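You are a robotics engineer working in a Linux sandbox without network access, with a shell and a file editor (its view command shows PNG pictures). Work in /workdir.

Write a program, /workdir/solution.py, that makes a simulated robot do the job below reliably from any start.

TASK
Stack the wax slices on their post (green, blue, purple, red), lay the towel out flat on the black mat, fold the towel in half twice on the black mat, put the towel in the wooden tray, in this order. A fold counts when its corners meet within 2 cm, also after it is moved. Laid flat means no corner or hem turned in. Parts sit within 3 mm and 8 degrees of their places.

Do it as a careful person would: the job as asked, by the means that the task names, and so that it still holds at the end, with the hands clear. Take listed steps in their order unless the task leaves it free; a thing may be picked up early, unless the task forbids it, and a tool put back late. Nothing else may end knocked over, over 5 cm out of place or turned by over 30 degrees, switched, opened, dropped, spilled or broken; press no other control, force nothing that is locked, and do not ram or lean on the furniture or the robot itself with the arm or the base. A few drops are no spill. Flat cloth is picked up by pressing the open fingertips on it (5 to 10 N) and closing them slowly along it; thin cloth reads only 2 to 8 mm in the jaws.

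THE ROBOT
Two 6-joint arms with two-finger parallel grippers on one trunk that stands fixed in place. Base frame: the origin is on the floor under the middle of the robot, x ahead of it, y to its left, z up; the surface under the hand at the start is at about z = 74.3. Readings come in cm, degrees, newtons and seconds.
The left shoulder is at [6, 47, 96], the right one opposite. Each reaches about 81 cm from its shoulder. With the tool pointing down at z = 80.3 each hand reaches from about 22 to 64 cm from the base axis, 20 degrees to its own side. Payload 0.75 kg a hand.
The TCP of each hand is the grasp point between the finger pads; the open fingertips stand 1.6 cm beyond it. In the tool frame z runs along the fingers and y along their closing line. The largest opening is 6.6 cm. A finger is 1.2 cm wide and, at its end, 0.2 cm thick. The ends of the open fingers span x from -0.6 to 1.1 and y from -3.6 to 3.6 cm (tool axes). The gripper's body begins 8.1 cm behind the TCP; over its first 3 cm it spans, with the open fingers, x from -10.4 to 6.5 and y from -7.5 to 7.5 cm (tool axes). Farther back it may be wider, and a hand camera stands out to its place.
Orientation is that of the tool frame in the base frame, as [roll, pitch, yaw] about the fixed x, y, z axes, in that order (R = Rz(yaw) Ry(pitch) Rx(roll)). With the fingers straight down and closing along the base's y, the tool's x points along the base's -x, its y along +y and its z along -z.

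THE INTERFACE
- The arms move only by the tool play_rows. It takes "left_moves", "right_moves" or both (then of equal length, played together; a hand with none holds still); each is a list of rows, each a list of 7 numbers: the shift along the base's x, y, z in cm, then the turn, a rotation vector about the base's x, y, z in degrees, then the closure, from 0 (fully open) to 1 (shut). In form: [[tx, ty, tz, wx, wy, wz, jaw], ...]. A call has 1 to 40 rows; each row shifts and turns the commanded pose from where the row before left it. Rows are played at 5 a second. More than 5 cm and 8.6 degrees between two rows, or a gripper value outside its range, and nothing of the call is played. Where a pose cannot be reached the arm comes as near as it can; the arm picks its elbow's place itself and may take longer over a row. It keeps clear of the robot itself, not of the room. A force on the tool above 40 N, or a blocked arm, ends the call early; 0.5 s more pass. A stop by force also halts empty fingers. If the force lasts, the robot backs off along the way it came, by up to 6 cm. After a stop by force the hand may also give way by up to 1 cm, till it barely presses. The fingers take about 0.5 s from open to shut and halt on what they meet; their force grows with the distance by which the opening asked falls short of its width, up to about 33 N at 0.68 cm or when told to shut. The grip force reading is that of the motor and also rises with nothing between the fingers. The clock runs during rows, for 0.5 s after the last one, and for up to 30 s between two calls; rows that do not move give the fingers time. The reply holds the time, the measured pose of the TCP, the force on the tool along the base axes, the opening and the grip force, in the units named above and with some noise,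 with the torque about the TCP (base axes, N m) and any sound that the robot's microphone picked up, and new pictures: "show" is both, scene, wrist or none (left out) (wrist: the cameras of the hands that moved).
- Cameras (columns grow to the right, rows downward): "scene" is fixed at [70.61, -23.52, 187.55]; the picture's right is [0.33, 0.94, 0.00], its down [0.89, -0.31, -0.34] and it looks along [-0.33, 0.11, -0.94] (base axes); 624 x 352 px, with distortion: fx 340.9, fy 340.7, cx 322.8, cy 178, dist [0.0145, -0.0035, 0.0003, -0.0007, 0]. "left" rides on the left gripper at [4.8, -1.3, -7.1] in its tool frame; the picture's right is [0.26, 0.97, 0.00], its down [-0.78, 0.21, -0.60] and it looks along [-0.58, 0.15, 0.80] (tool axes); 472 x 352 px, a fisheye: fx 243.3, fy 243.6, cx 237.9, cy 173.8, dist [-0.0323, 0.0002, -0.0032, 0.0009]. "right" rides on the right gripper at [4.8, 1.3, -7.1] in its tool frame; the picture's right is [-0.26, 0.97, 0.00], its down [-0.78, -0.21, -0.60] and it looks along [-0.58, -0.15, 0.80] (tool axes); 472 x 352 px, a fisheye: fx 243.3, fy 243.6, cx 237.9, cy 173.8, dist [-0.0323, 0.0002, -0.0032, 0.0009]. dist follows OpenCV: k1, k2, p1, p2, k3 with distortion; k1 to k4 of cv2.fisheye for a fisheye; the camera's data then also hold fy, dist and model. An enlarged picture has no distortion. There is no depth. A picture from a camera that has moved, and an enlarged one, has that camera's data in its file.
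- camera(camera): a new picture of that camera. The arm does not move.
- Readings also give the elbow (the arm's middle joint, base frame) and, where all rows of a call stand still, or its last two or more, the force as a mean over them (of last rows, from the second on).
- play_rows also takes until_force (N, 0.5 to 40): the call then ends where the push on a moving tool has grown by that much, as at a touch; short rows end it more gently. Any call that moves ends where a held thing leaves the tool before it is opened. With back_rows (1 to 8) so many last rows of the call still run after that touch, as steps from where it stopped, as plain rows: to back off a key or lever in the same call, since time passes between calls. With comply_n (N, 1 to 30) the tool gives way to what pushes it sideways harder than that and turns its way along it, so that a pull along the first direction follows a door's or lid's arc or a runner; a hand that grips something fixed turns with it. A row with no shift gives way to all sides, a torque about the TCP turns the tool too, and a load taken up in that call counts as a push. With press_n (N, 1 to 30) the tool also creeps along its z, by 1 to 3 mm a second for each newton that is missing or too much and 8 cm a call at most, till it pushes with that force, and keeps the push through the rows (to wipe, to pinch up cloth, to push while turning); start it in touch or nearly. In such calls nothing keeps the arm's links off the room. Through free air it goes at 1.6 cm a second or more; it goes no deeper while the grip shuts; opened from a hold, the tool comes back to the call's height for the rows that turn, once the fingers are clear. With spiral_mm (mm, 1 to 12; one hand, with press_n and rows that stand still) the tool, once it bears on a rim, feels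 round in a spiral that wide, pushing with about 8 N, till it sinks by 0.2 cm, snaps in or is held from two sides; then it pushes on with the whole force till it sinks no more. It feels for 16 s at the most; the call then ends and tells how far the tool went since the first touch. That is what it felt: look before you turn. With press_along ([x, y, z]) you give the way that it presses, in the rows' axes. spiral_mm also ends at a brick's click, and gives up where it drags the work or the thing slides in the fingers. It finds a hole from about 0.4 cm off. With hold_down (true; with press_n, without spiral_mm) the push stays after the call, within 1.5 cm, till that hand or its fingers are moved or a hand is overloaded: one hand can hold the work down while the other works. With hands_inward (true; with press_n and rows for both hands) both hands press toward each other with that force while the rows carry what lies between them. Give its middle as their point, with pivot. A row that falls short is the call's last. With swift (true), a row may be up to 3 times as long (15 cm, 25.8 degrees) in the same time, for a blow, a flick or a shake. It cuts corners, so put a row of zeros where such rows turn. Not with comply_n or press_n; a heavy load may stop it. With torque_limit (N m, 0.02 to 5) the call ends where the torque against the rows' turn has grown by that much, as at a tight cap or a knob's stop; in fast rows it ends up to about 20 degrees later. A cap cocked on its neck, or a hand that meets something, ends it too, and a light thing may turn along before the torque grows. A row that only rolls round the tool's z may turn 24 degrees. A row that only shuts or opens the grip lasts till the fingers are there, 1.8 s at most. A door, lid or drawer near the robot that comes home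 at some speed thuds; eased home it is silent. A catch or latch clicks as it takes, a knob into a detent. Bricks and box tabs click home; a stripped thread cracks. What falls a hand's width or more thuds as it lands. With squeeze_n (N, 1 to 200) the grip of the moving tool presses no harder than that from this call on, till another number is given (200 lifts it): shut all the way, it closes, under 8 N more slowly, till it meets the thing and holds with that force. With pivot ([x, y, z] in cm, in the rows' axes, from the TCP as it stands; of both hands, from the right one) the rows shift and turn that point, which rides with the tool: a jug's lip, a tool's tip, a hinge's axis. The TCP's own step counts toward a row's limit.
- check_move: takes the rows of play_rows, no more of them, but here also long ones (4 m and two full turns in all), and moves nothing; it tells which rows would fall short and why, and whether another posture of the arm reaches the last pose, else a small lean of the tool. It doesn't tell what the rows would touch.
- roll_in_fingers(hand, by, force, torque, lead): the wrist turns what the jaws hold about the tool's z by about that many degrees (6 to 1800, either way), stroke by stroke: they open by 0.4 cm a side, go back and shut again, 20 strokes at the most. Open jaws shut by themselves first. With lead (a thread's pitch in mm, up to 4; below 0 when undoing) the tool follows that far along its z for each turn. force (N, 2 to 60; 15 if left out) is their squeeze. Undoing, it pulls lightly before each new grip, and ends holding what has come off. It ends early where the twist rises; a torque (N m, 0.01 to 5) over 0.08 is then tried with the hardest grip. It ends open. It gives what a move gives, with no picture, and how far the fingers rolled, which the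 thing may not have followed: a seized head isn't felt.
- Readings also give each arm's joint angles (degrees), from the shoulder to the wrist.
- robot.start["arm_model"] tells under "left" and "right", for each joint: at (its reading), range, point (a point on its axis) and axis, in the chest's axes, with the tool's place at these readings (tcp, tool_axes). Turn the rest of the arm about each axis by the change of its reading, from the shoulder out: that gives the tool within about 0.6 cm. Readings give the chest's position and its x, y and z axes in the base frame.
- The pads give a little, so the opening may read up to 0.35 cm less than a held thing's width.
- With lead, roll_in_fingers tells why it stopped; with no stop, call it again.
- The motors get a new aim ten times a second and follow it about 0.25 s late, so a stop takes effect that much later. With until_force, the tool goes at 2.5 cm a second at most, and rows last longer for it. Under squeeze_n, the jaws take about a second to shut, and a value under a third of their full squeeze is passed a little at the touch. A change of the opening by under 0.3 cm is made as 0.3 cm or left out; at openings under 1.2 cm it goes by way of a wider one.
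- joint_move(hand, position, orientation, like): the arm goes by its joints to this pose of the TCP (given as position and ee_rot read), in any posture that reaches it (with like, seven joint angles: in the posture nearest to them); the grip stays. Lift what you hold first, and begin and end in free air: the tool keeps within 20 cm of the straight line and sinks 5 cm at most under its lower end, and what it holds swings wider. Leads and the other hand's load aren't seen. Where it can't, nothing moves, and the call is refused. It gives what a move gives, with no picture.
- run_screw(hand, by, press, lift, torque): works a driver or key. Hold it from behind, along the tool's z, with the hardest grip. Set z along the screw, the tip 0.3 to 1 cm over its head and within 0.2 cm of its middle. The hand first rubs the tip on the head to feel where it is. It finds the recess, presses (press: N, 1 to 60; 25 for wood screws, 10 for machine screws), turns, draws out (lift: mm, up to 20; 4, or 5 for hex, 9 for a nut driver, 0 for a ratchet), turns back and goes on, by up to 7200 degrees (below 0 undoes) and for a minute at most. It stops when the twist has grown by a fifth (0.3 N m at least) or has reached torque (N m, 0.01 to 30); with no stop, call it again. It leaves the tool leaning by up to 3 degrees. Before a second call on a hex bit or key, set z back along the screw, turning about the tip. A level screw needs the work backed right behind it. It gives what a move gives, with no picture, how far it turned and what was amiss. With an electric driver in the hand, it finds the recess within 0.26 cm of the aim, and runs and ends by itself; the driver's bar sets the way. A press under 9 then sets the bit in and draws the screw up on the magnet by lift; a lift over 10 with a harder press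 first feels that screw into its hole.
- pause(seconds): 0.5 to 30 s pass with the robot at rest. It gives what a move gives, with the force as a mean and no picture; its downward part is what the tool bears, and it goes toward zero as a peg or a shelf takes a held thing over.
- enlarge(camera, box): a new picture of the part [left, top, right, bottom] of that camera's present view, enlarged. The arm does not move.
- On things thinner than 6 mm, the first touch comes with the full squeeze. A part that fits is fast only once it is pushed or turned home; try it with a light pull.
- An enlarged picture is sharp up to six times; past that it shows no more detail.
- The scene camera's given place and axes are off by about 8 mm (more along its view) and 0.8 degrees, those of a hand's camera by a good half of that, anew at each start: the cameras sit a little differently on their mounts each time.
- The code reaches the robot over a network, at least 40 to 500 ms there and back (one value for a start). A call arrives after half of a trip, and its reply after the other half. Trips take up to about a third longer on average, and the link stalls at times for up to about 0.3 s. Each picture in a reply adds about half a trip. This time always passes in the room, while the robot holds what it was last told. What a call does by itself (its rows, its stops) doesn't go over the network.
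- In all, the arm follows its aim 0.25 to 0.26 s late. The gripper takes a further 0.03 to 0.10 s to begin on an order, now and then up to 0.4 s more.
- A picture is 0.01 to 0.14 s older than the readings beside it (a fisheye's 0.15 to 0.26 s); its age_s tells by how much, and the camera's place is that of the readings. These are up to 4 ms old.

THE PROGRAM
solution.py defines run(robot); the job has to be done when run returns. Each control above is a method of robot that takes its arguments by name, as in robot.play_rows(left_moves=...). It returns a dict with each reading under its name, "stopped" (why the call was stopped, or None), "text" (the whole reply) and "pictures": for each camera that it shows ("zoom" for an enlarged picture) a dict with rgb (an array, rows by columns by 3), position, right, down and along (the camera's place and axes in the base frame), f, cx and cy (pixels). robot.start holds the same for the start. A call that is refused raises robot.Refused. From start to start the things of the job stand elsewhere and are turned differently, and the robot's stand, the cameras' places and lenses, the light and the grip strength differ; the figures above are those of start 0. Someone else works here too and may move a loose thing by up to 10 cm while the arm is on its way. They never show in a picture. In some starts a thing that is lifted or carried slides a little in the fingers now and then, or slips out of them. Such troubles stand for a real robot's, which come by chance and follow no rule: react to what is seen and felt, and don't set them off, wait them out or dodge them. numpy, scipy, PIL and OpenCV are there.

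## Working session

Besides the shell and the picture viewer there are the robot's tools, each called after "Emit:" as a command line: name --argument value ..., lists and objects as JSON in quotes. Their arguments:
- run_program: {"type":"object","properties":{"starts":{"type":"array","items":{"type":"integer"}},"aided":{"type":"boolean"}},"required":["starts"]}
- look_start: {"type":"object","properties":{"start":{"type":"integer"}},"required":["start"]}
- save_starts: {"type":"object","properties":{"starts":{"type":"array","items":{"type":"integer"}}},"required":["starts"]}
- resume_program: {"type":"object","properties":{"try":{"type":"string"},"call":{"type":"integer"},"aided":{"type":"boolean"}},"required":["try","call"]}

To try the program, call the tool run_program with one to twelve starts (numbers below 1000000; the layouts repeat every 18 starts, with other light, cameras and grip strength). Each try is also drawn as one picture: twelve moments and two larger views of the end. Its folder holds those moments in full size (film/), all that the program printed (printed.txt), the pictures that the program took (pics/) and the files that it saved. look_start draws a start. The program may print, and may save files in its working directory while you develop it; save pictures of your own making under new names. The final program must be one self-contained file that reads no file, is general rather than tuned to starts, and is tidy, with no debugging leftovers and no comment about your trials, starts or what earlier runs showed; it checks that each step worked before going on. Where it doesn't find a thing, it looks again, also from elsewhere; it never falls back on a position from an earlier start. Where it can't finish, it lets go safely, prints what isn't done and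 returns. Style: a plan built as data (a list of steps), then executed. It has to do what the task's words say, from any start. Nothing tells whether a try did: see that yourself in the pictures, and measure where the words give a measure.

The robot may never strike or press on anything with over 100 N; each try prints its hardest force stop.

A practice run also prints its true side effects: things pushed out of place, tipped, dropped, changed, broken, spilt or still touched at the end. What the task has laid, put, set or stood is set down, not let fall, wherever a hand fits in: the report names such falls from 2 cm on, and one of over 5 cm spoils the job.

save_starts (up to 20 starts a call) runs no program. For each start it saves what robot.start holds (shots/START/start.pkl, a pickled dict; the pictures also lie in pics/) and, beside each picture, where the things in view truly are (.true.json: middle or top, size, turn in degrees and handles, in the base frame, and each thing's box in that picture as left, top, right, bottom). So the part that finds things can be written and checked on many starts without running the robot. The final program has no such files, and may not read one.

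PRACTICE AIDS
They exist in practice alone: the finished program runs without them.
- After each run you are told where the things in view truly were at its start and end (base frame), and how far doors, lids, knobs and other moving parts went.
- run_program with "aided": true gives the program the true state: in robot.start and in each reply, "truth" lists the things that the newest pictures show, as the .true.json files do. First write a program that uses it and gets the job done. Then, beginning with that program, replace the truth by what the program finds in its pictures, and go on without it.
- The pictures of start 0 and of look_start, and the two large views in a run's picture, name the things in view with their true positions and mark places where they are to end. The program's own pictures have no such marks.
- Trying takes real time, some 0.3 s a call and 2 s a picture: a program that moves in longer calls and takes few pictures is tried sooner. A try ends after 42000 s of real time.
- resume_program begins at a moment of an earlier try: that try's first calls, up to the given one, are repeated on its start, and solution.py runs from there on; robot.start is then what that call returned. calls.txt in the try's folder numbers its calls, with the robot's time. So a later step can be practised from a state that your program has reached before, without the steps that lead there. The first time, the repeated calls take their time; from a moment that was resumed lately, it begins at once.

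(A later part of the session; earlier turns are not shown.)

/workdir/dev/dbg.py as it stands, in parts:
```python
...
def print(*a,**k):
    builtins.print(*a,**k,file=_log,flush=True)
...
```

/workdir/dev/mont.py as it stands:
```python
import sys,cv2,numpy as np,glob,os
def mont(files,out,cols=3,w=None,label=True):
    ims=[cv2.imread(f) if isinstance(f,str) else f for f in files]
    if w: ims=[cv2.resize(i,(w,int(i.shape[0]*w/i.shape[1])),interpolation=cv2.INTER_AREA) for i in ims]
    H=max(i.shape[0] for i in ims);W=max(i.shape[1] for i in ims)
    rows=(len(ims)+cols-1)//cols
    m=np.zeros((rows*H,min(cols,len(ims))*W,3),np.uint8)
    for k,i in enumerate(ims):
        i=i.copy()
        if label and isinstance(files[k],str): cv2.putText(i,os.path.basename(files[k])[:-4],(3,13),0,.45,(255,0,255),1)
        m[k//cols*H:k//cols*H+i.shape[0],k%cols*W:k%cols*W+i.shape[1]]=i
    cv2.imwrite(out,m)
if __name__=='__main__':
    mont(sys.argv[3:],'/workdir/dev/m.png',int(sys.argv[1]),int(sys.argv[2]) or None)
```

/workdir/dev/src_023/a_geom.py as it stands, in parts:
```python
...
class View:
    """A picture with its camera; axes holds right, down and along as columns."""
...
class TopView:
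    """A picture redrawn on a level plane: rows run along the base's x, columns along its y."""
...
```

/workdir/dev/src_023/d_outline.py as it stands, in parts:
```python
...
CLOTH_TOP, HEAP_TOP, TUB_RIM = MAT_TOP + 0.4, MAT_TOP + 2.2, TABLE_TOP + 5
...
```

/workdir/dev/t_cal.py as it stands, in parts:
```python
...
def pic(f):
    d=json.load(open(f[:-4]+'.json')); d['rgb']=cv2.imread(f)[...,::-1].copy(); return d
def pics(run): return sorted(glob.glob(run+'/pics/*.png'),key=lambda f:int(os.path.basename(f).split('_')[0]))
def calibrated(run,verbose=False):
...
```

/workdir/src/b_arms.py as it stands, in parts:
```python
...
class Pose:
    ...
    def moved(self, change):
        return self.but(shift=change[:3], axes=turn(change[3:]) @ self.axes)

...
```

View /workdir/runs/029_start138/film.png

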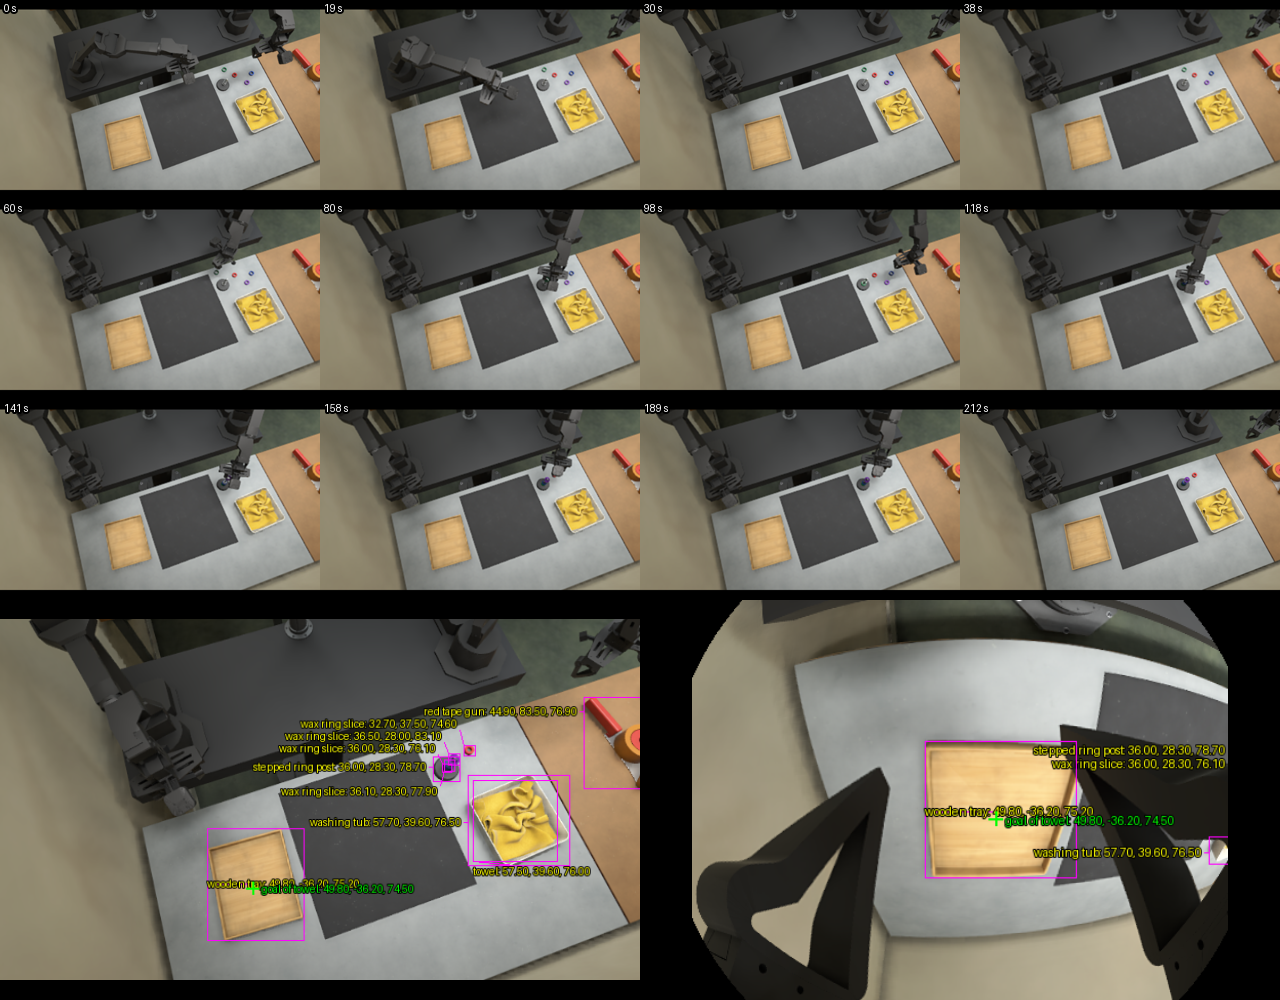

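```bash
cd /workdir/dev; P=../runs/029_start138/pics; ls $P | grep png | sort -n | tail -32 | tr '\n' ' '; python3 mont.py 4 380 $(ls $P/*.png | sort -t/ -k5 -n | tail -28 | head -16)
```

```text
081_left.png 083_zoom.png 085_zoom.png 087_zoom.png 091_zoom.png 093_zoom.png 096_zoom.png 103_zoom.png 105_zoom.png 108_zoom.png 110_left.png 112_zoom.png 114_zoom.png 117_zoom.png 120_zoom.png 123_zoom.png 132_zoom.png 135_zoom.png 137_zoom.png 139_left.png 142_zoom.png 144_zoom.png 146_left.png 149_zoom.png 151_zoom.png 153_left.png 156_zoom.png 158_zoom.png 160_left.png 163_zoom.png 165_zoom.png 167_left.png 
```

View /workdir/dev/m.png

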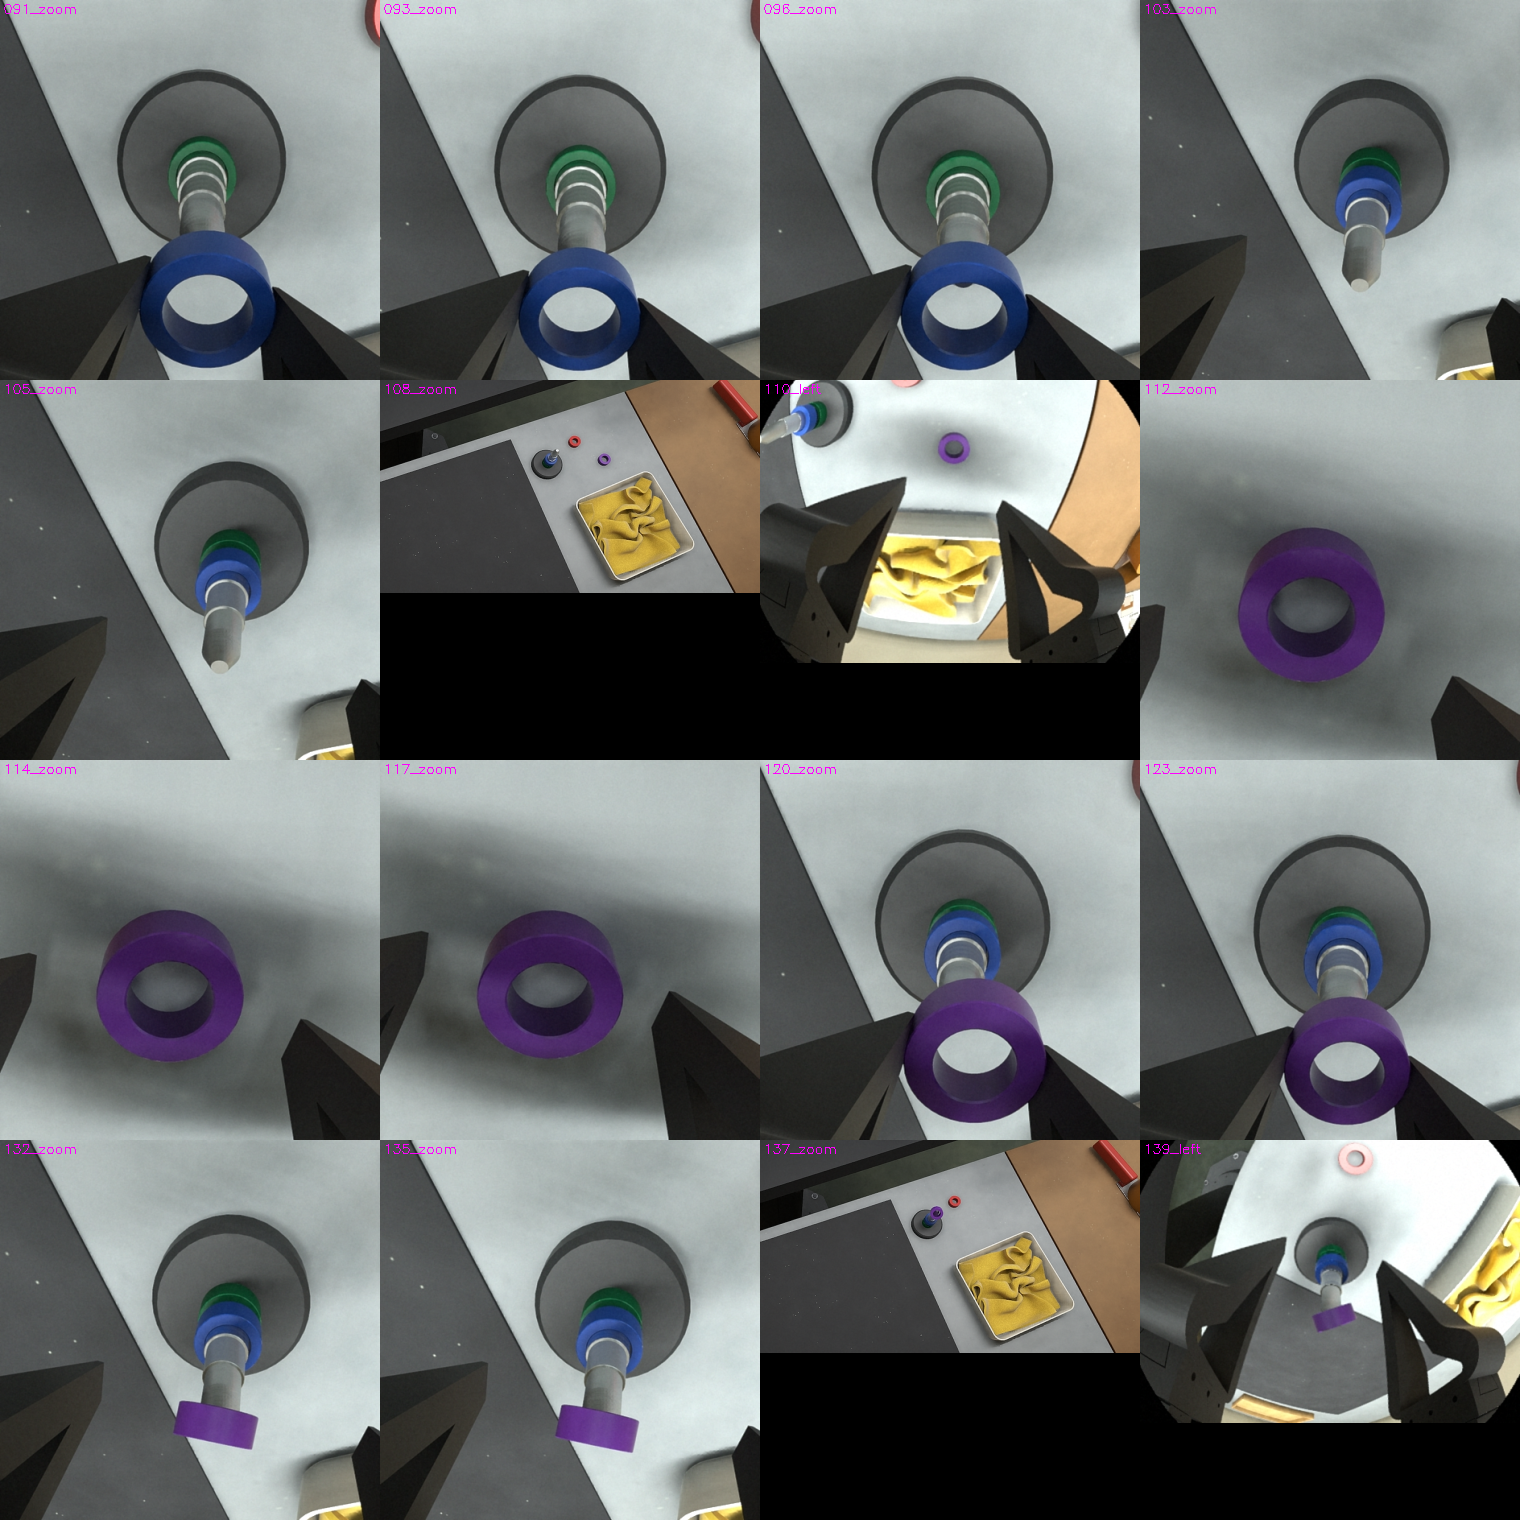

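View /workdir/runs/029_start135/film.png

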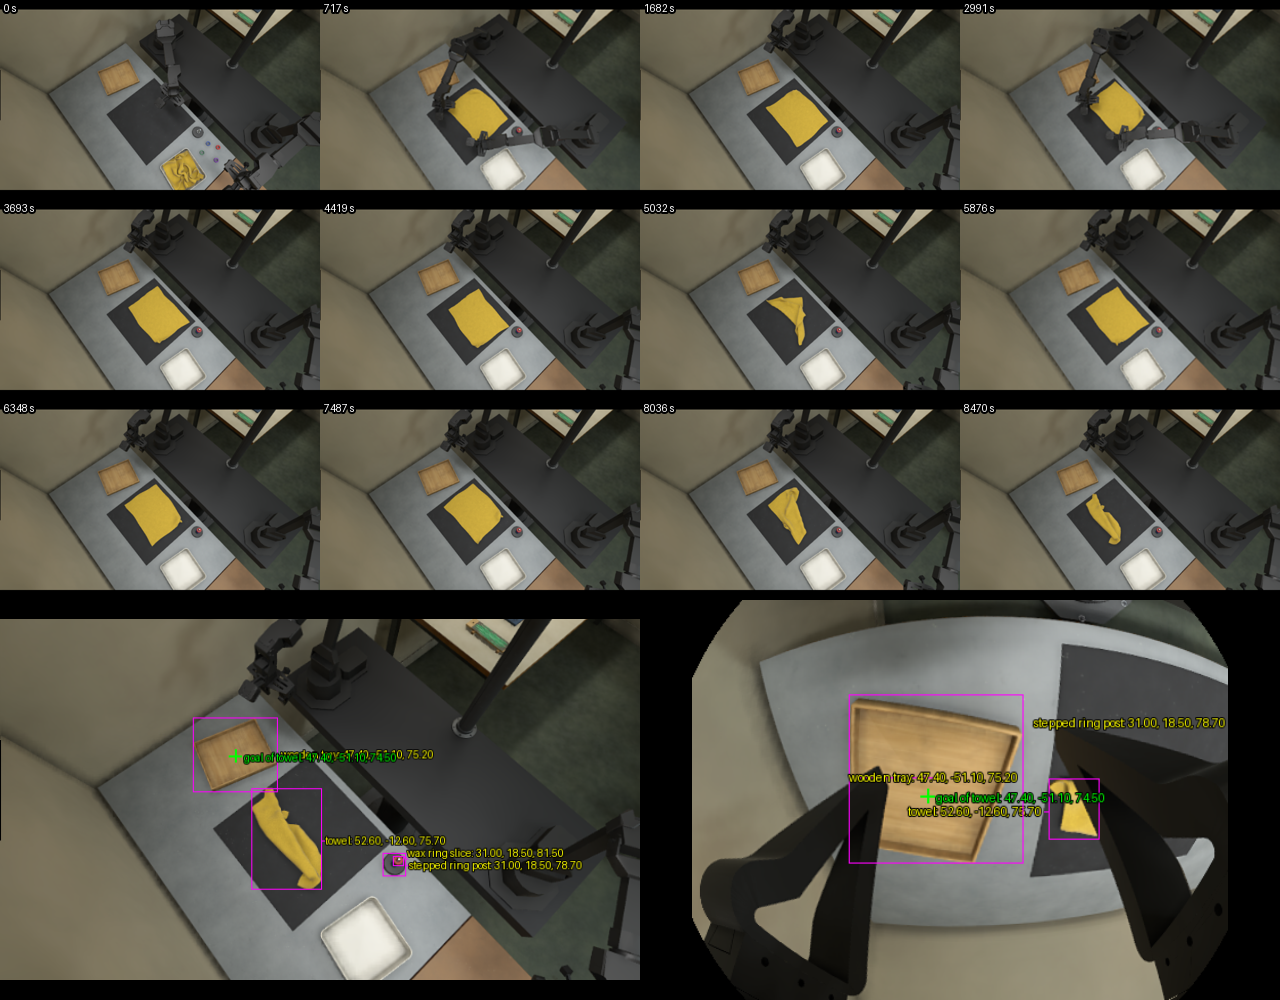

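View /workdir/runs/029_start134/film.png

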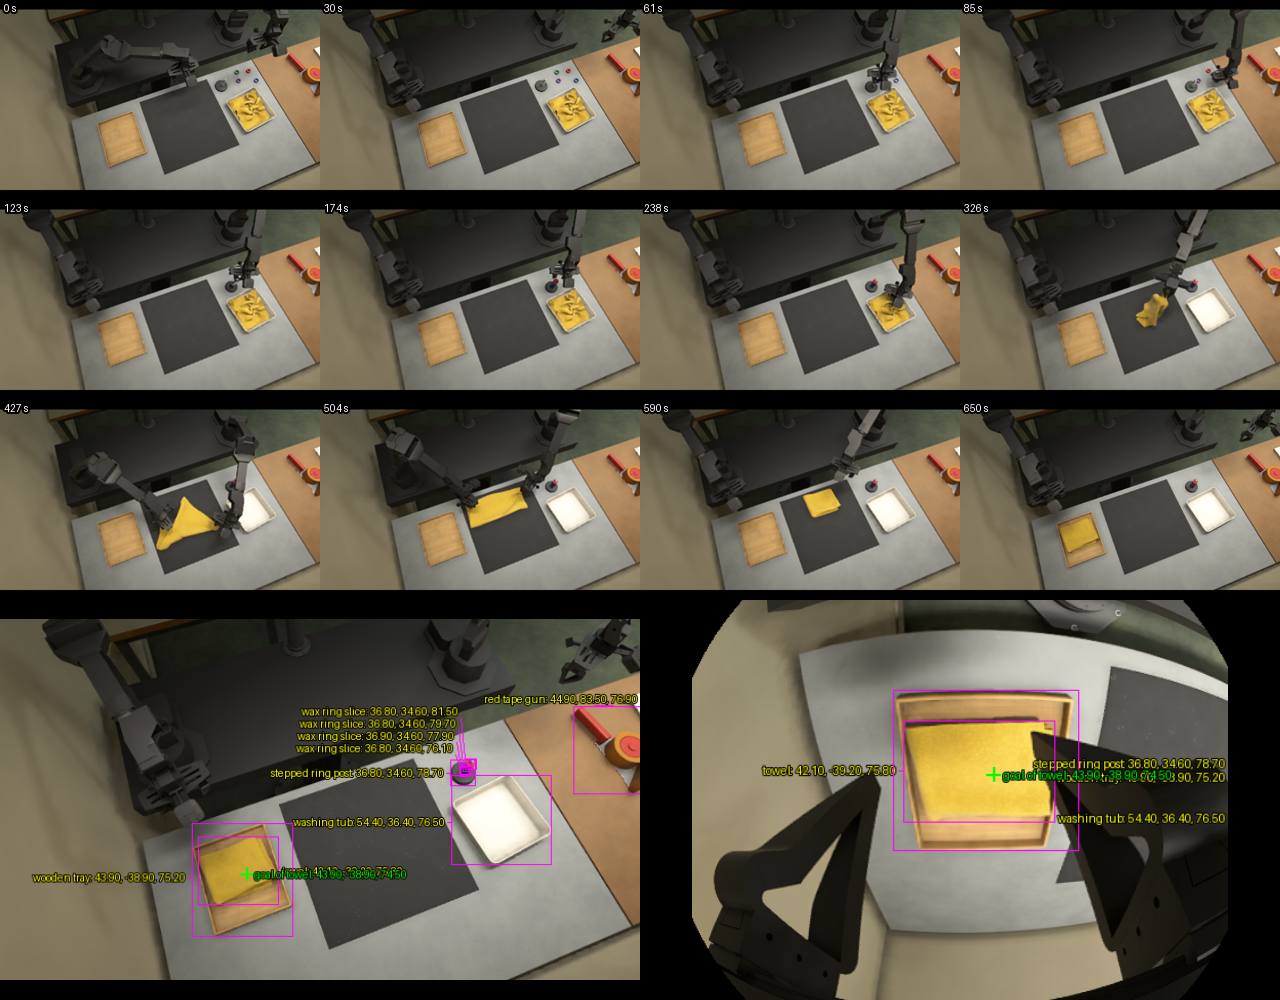

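Emit:
save_starts --starts '[132,133,134,135,136,137,138,139,140,141,142,143]'

```text
shots/132: start.pkl, pics/000_scene.true.json, pics/000_right.true.json, pics/000_left.true.json
shots/133: start.pkl, pics/000_scene.true.json, pics/000_right.true.json, pics/000_left.true.json
shots/134: start.pkl, pics/000_scene.true.json, pics/000_right.true.json, pics/000_left.true.json
shots/135: start.pkl, pics/000_scene.true.json, pics/000_right.true.json, pics/000_left.true.json
shots/136: start.pkl, pics/000_scene.true.json, pics/000_right.true.json, pics/000_left.true.json
shots/137: start.pkl, pics/000_scene.true.json, pics/000_right.true.json, pics/000_left.true.json
shots/138: start.pkl, pics/000_scene.true.json, pics/000_right.true.json, pics/000_left.true.json
shots/139: start.pkl, pics/000_scene.true.json, pics/000_right.true.json, pics/000_left.true.json
shots/140: start.pkl, pics/000_scene.true.json, pics/000_right.true.json, pics/000_left.true.json
shots/141: start.pkl, pics/000_scene.true.json, pics/000_right.true.json, pics/000_left.true.json
shots/142: start.pkl, pics/000_scene.true.json, pics/000_right.true.json, pics/000_left.true.json
shots/143: start.pkl, pics/000_scene.true.json, pics/000_right.true.json, pics/000_left.true.json
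```

```bash
cd /workdir/dev; cat > t_seq.py <<'EOF'
from t_rb import *
n,lo,hi=sys.argv[1],int(sys.argv[2]),int(sys.argv[3])
run=glob.glob(f'/workdir/runs/*_start{n}')[-1]; rig=calibrated(run); files=[]
for f in pics(run):
    k=int(os.path.basename(f).split('_')[0])
    if lo<=k<=hi and 'zoom' in f:
        p=pic(f)
        if p['position'][2]>170:
            v=View(p).moved(rig.scene_error); top=TopView(v,rig.mat.middle-25,rig.mat.middle+25,CLOTH_TOP,.2)
            cv2.imwrite(f'/tmp/{k}.png',np.uint8(np.clip(top.rgb,0,255))[...,::-1]); files.append(f'/tmp/{k}.png')
print(len(files)); os.system('python3 mont.py 7 220 '+' '.join(files[:42]))
EOF
python3 -W ignore t_seq.py 135 150 900 | tail -1
```

```text
53
```

View /workdir/dev/m.png

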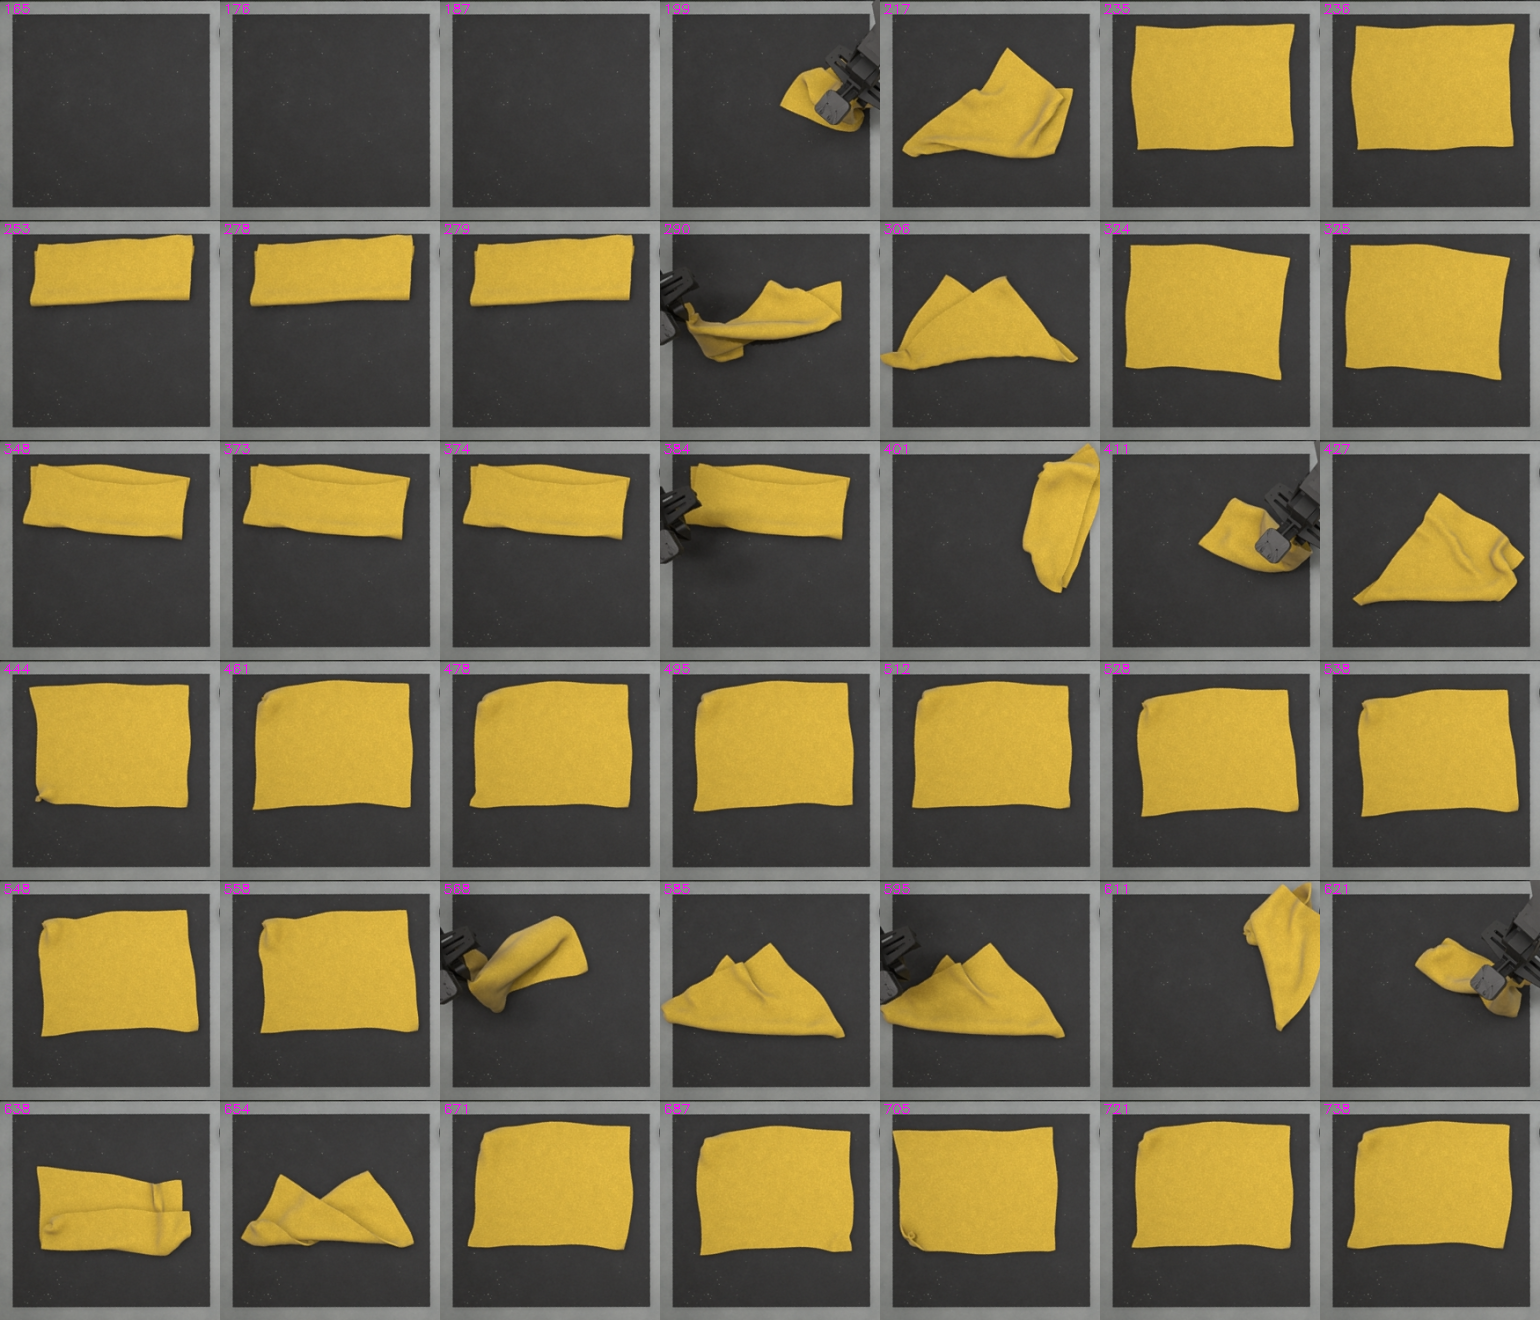

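```bash
cd /workdir/dev; P=../runs/029_start135/pics; ls $P | grep png | sort -n | awk -F_ '$1>=374 && $1<=446' | tr '\n' ' '; python3 mont.py 4 390 $(ls $P | grep png | sort -n | awk -F_ '$1>=375 && $1<=432' | grep -v zoom | grep -v scene | head -8 | sed "s#^#$P/#") $(ls $P | grep png | sort -n | awk -F_ '$1>=512 && $1<=560' | grep right | head -4 | sed "s#^#$P/#")
```

```text
374_zoom.png 375_scene.png 377_right.png 384_zoom.png 387_left.png 401_zoom.png 402_scene.png 404_left.png 411_zoom.png 413_right.png 427_zoom.png 429_left.png 430_right.png 444_zoom.png 
```

View /workdir/dev/m.png

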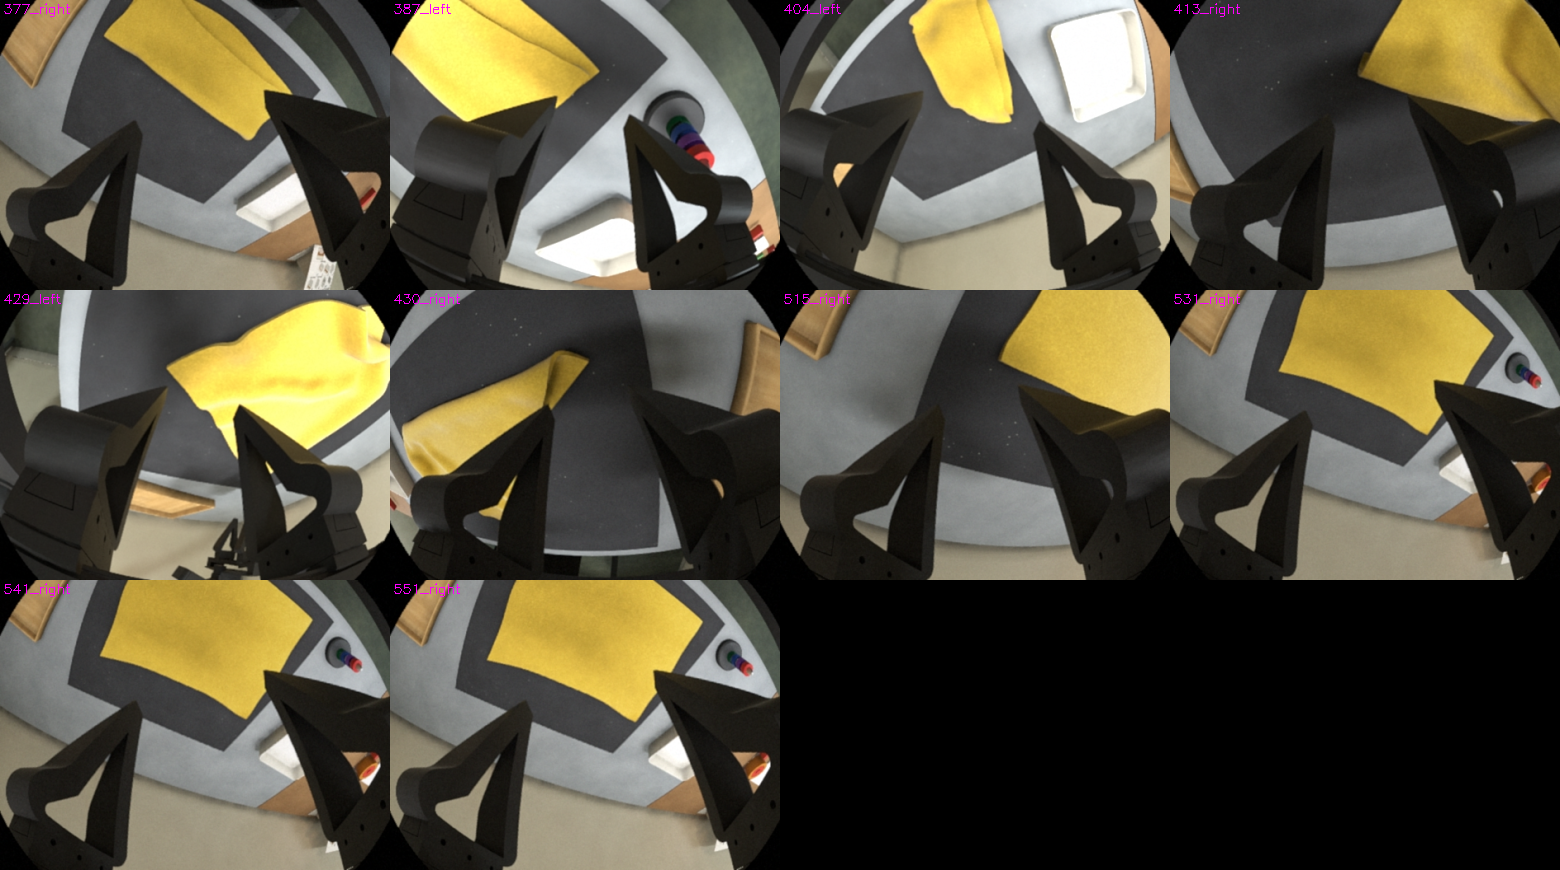

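```bash
cd /workdir/dev; python3 -W ignore t_seq.py 121 2025 2900 | tail -1; cp m.png m1.png; python3 - <<'EOF'
import re
t=open('/workdir/runs/029_start142/printed.txt').read()
t=re.sub(r'The corners at the (\w)\w+ hand are ([\d.]+) cm apart \((\d) hidden\)\.\n',r'\1\2h\3 ',t)
t=t.replace('Done: lay the towel out flat\n','\nFLAT ').replace('Not yet: lay the towel out flat\n','\nnoflat ').replace('Done: fold the towel once\n','F1 | ').replace('Not yet: fold the towel once\n','f1x | ').replace('Done: fold the towel again\n','F2 | ').replace('Not yet: fold the towel again\n','f2x | ').replace('Not yet: put the towel in the tray\n','trayx | ')
print(t)
EOF
```

```text
62
Done: find the black mat
Done: find the tray, the post and the towel
Done: stack the green slice
Done: stack the blue slice
Done: stack the purple slice
Done: stack the red slice

FLAT l0.7h0 r1.0h0 F1 | l1.8h1 f2x | 
FLAT l0.6h1 r1.6h0 F1 | l2.1h0 f2x | 
FLAT l0.9h1 r1.9h0 f1x | 
FLAT l1.1h0 r1.3h0 F1 | l1.2h2 F2 | r1.6h2 trayx | 
FLAT l1.1h1 r1.7h0 F1 | f2x | l1.1h1 r1.4h0 l2.1h1 f2x | 
noflat 
FLAT l1.2h0 r1.3h0 F1 | f2x | l1.5h0 r0.3h0 f2x | l1.9h0 r1.6h0 
noflat 
FLAT l0.3h0 r1.3h0 F1 | f2x | 
FLAT l0.6h1 r1.2h0 F1 | l1.7h1 F2 | r2.0h0 trayx | 
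FLAT l1.5h0 r1.1h0 F1 | f2x | l1.3h0 r0.3h0 f2x | l2.2h0 r1.6h0 
FLAT l3.1h0 r1.5h0 f1x | 
FLAT f1x | 
noflat 
FLAT l1.4h0 r1.4h0 F1 | f2x | l1.4h0 r1.1h0 f2x | l1.4h0 r0.8h0 l1.7h2 f2x | 
FLAT l0.9h0 r2.1h0 f1x | 
FLAT l0.5h0 r1.3h0 F1 | l1.3h1 F2 | r1.1h0 Done: put the towel in the tray
All steps are done.
```

View /workdir/dev/m1.png

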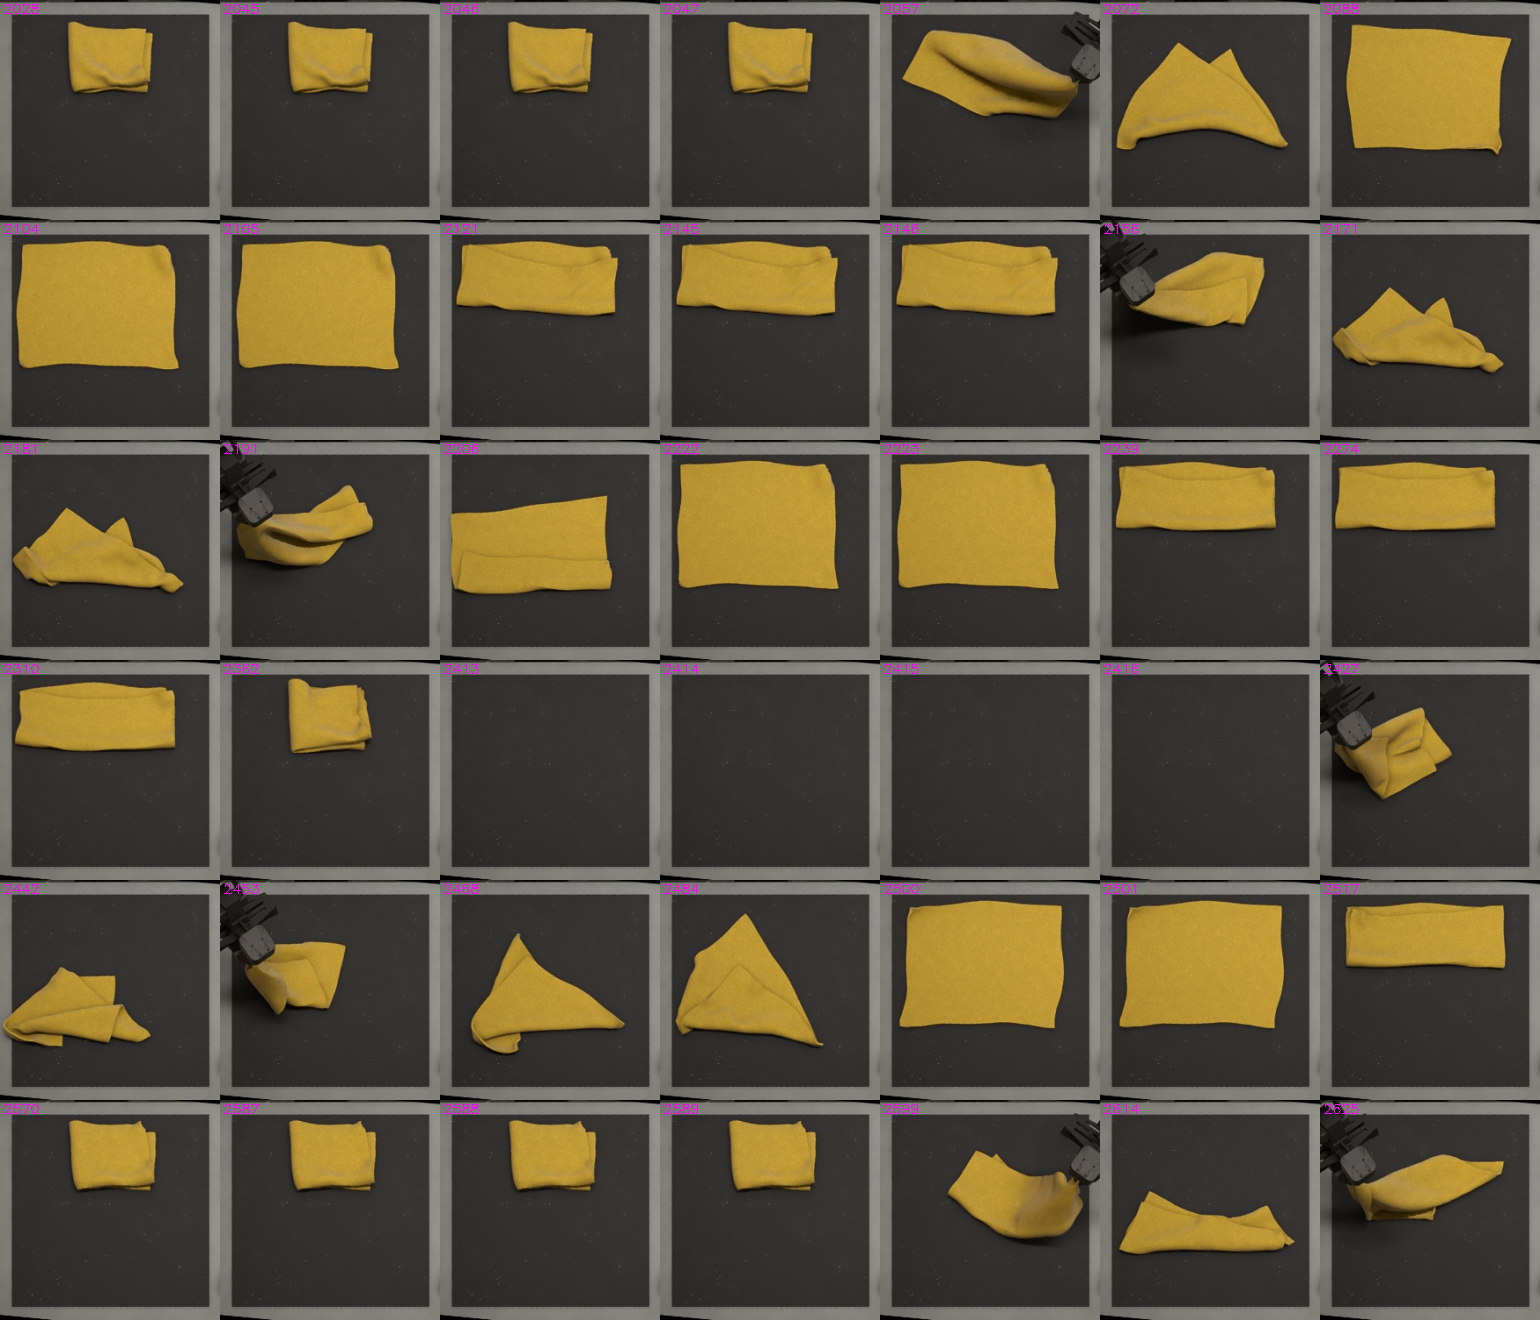

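```bash
cd /workdir/dev; python3 -W ignore t_seq.py 142 930 1800 | tail -1; cp m.png m1.png; python3 -W ignore t_seq.py 128 2470 2790 | tail -1
```

```text
73
27
```

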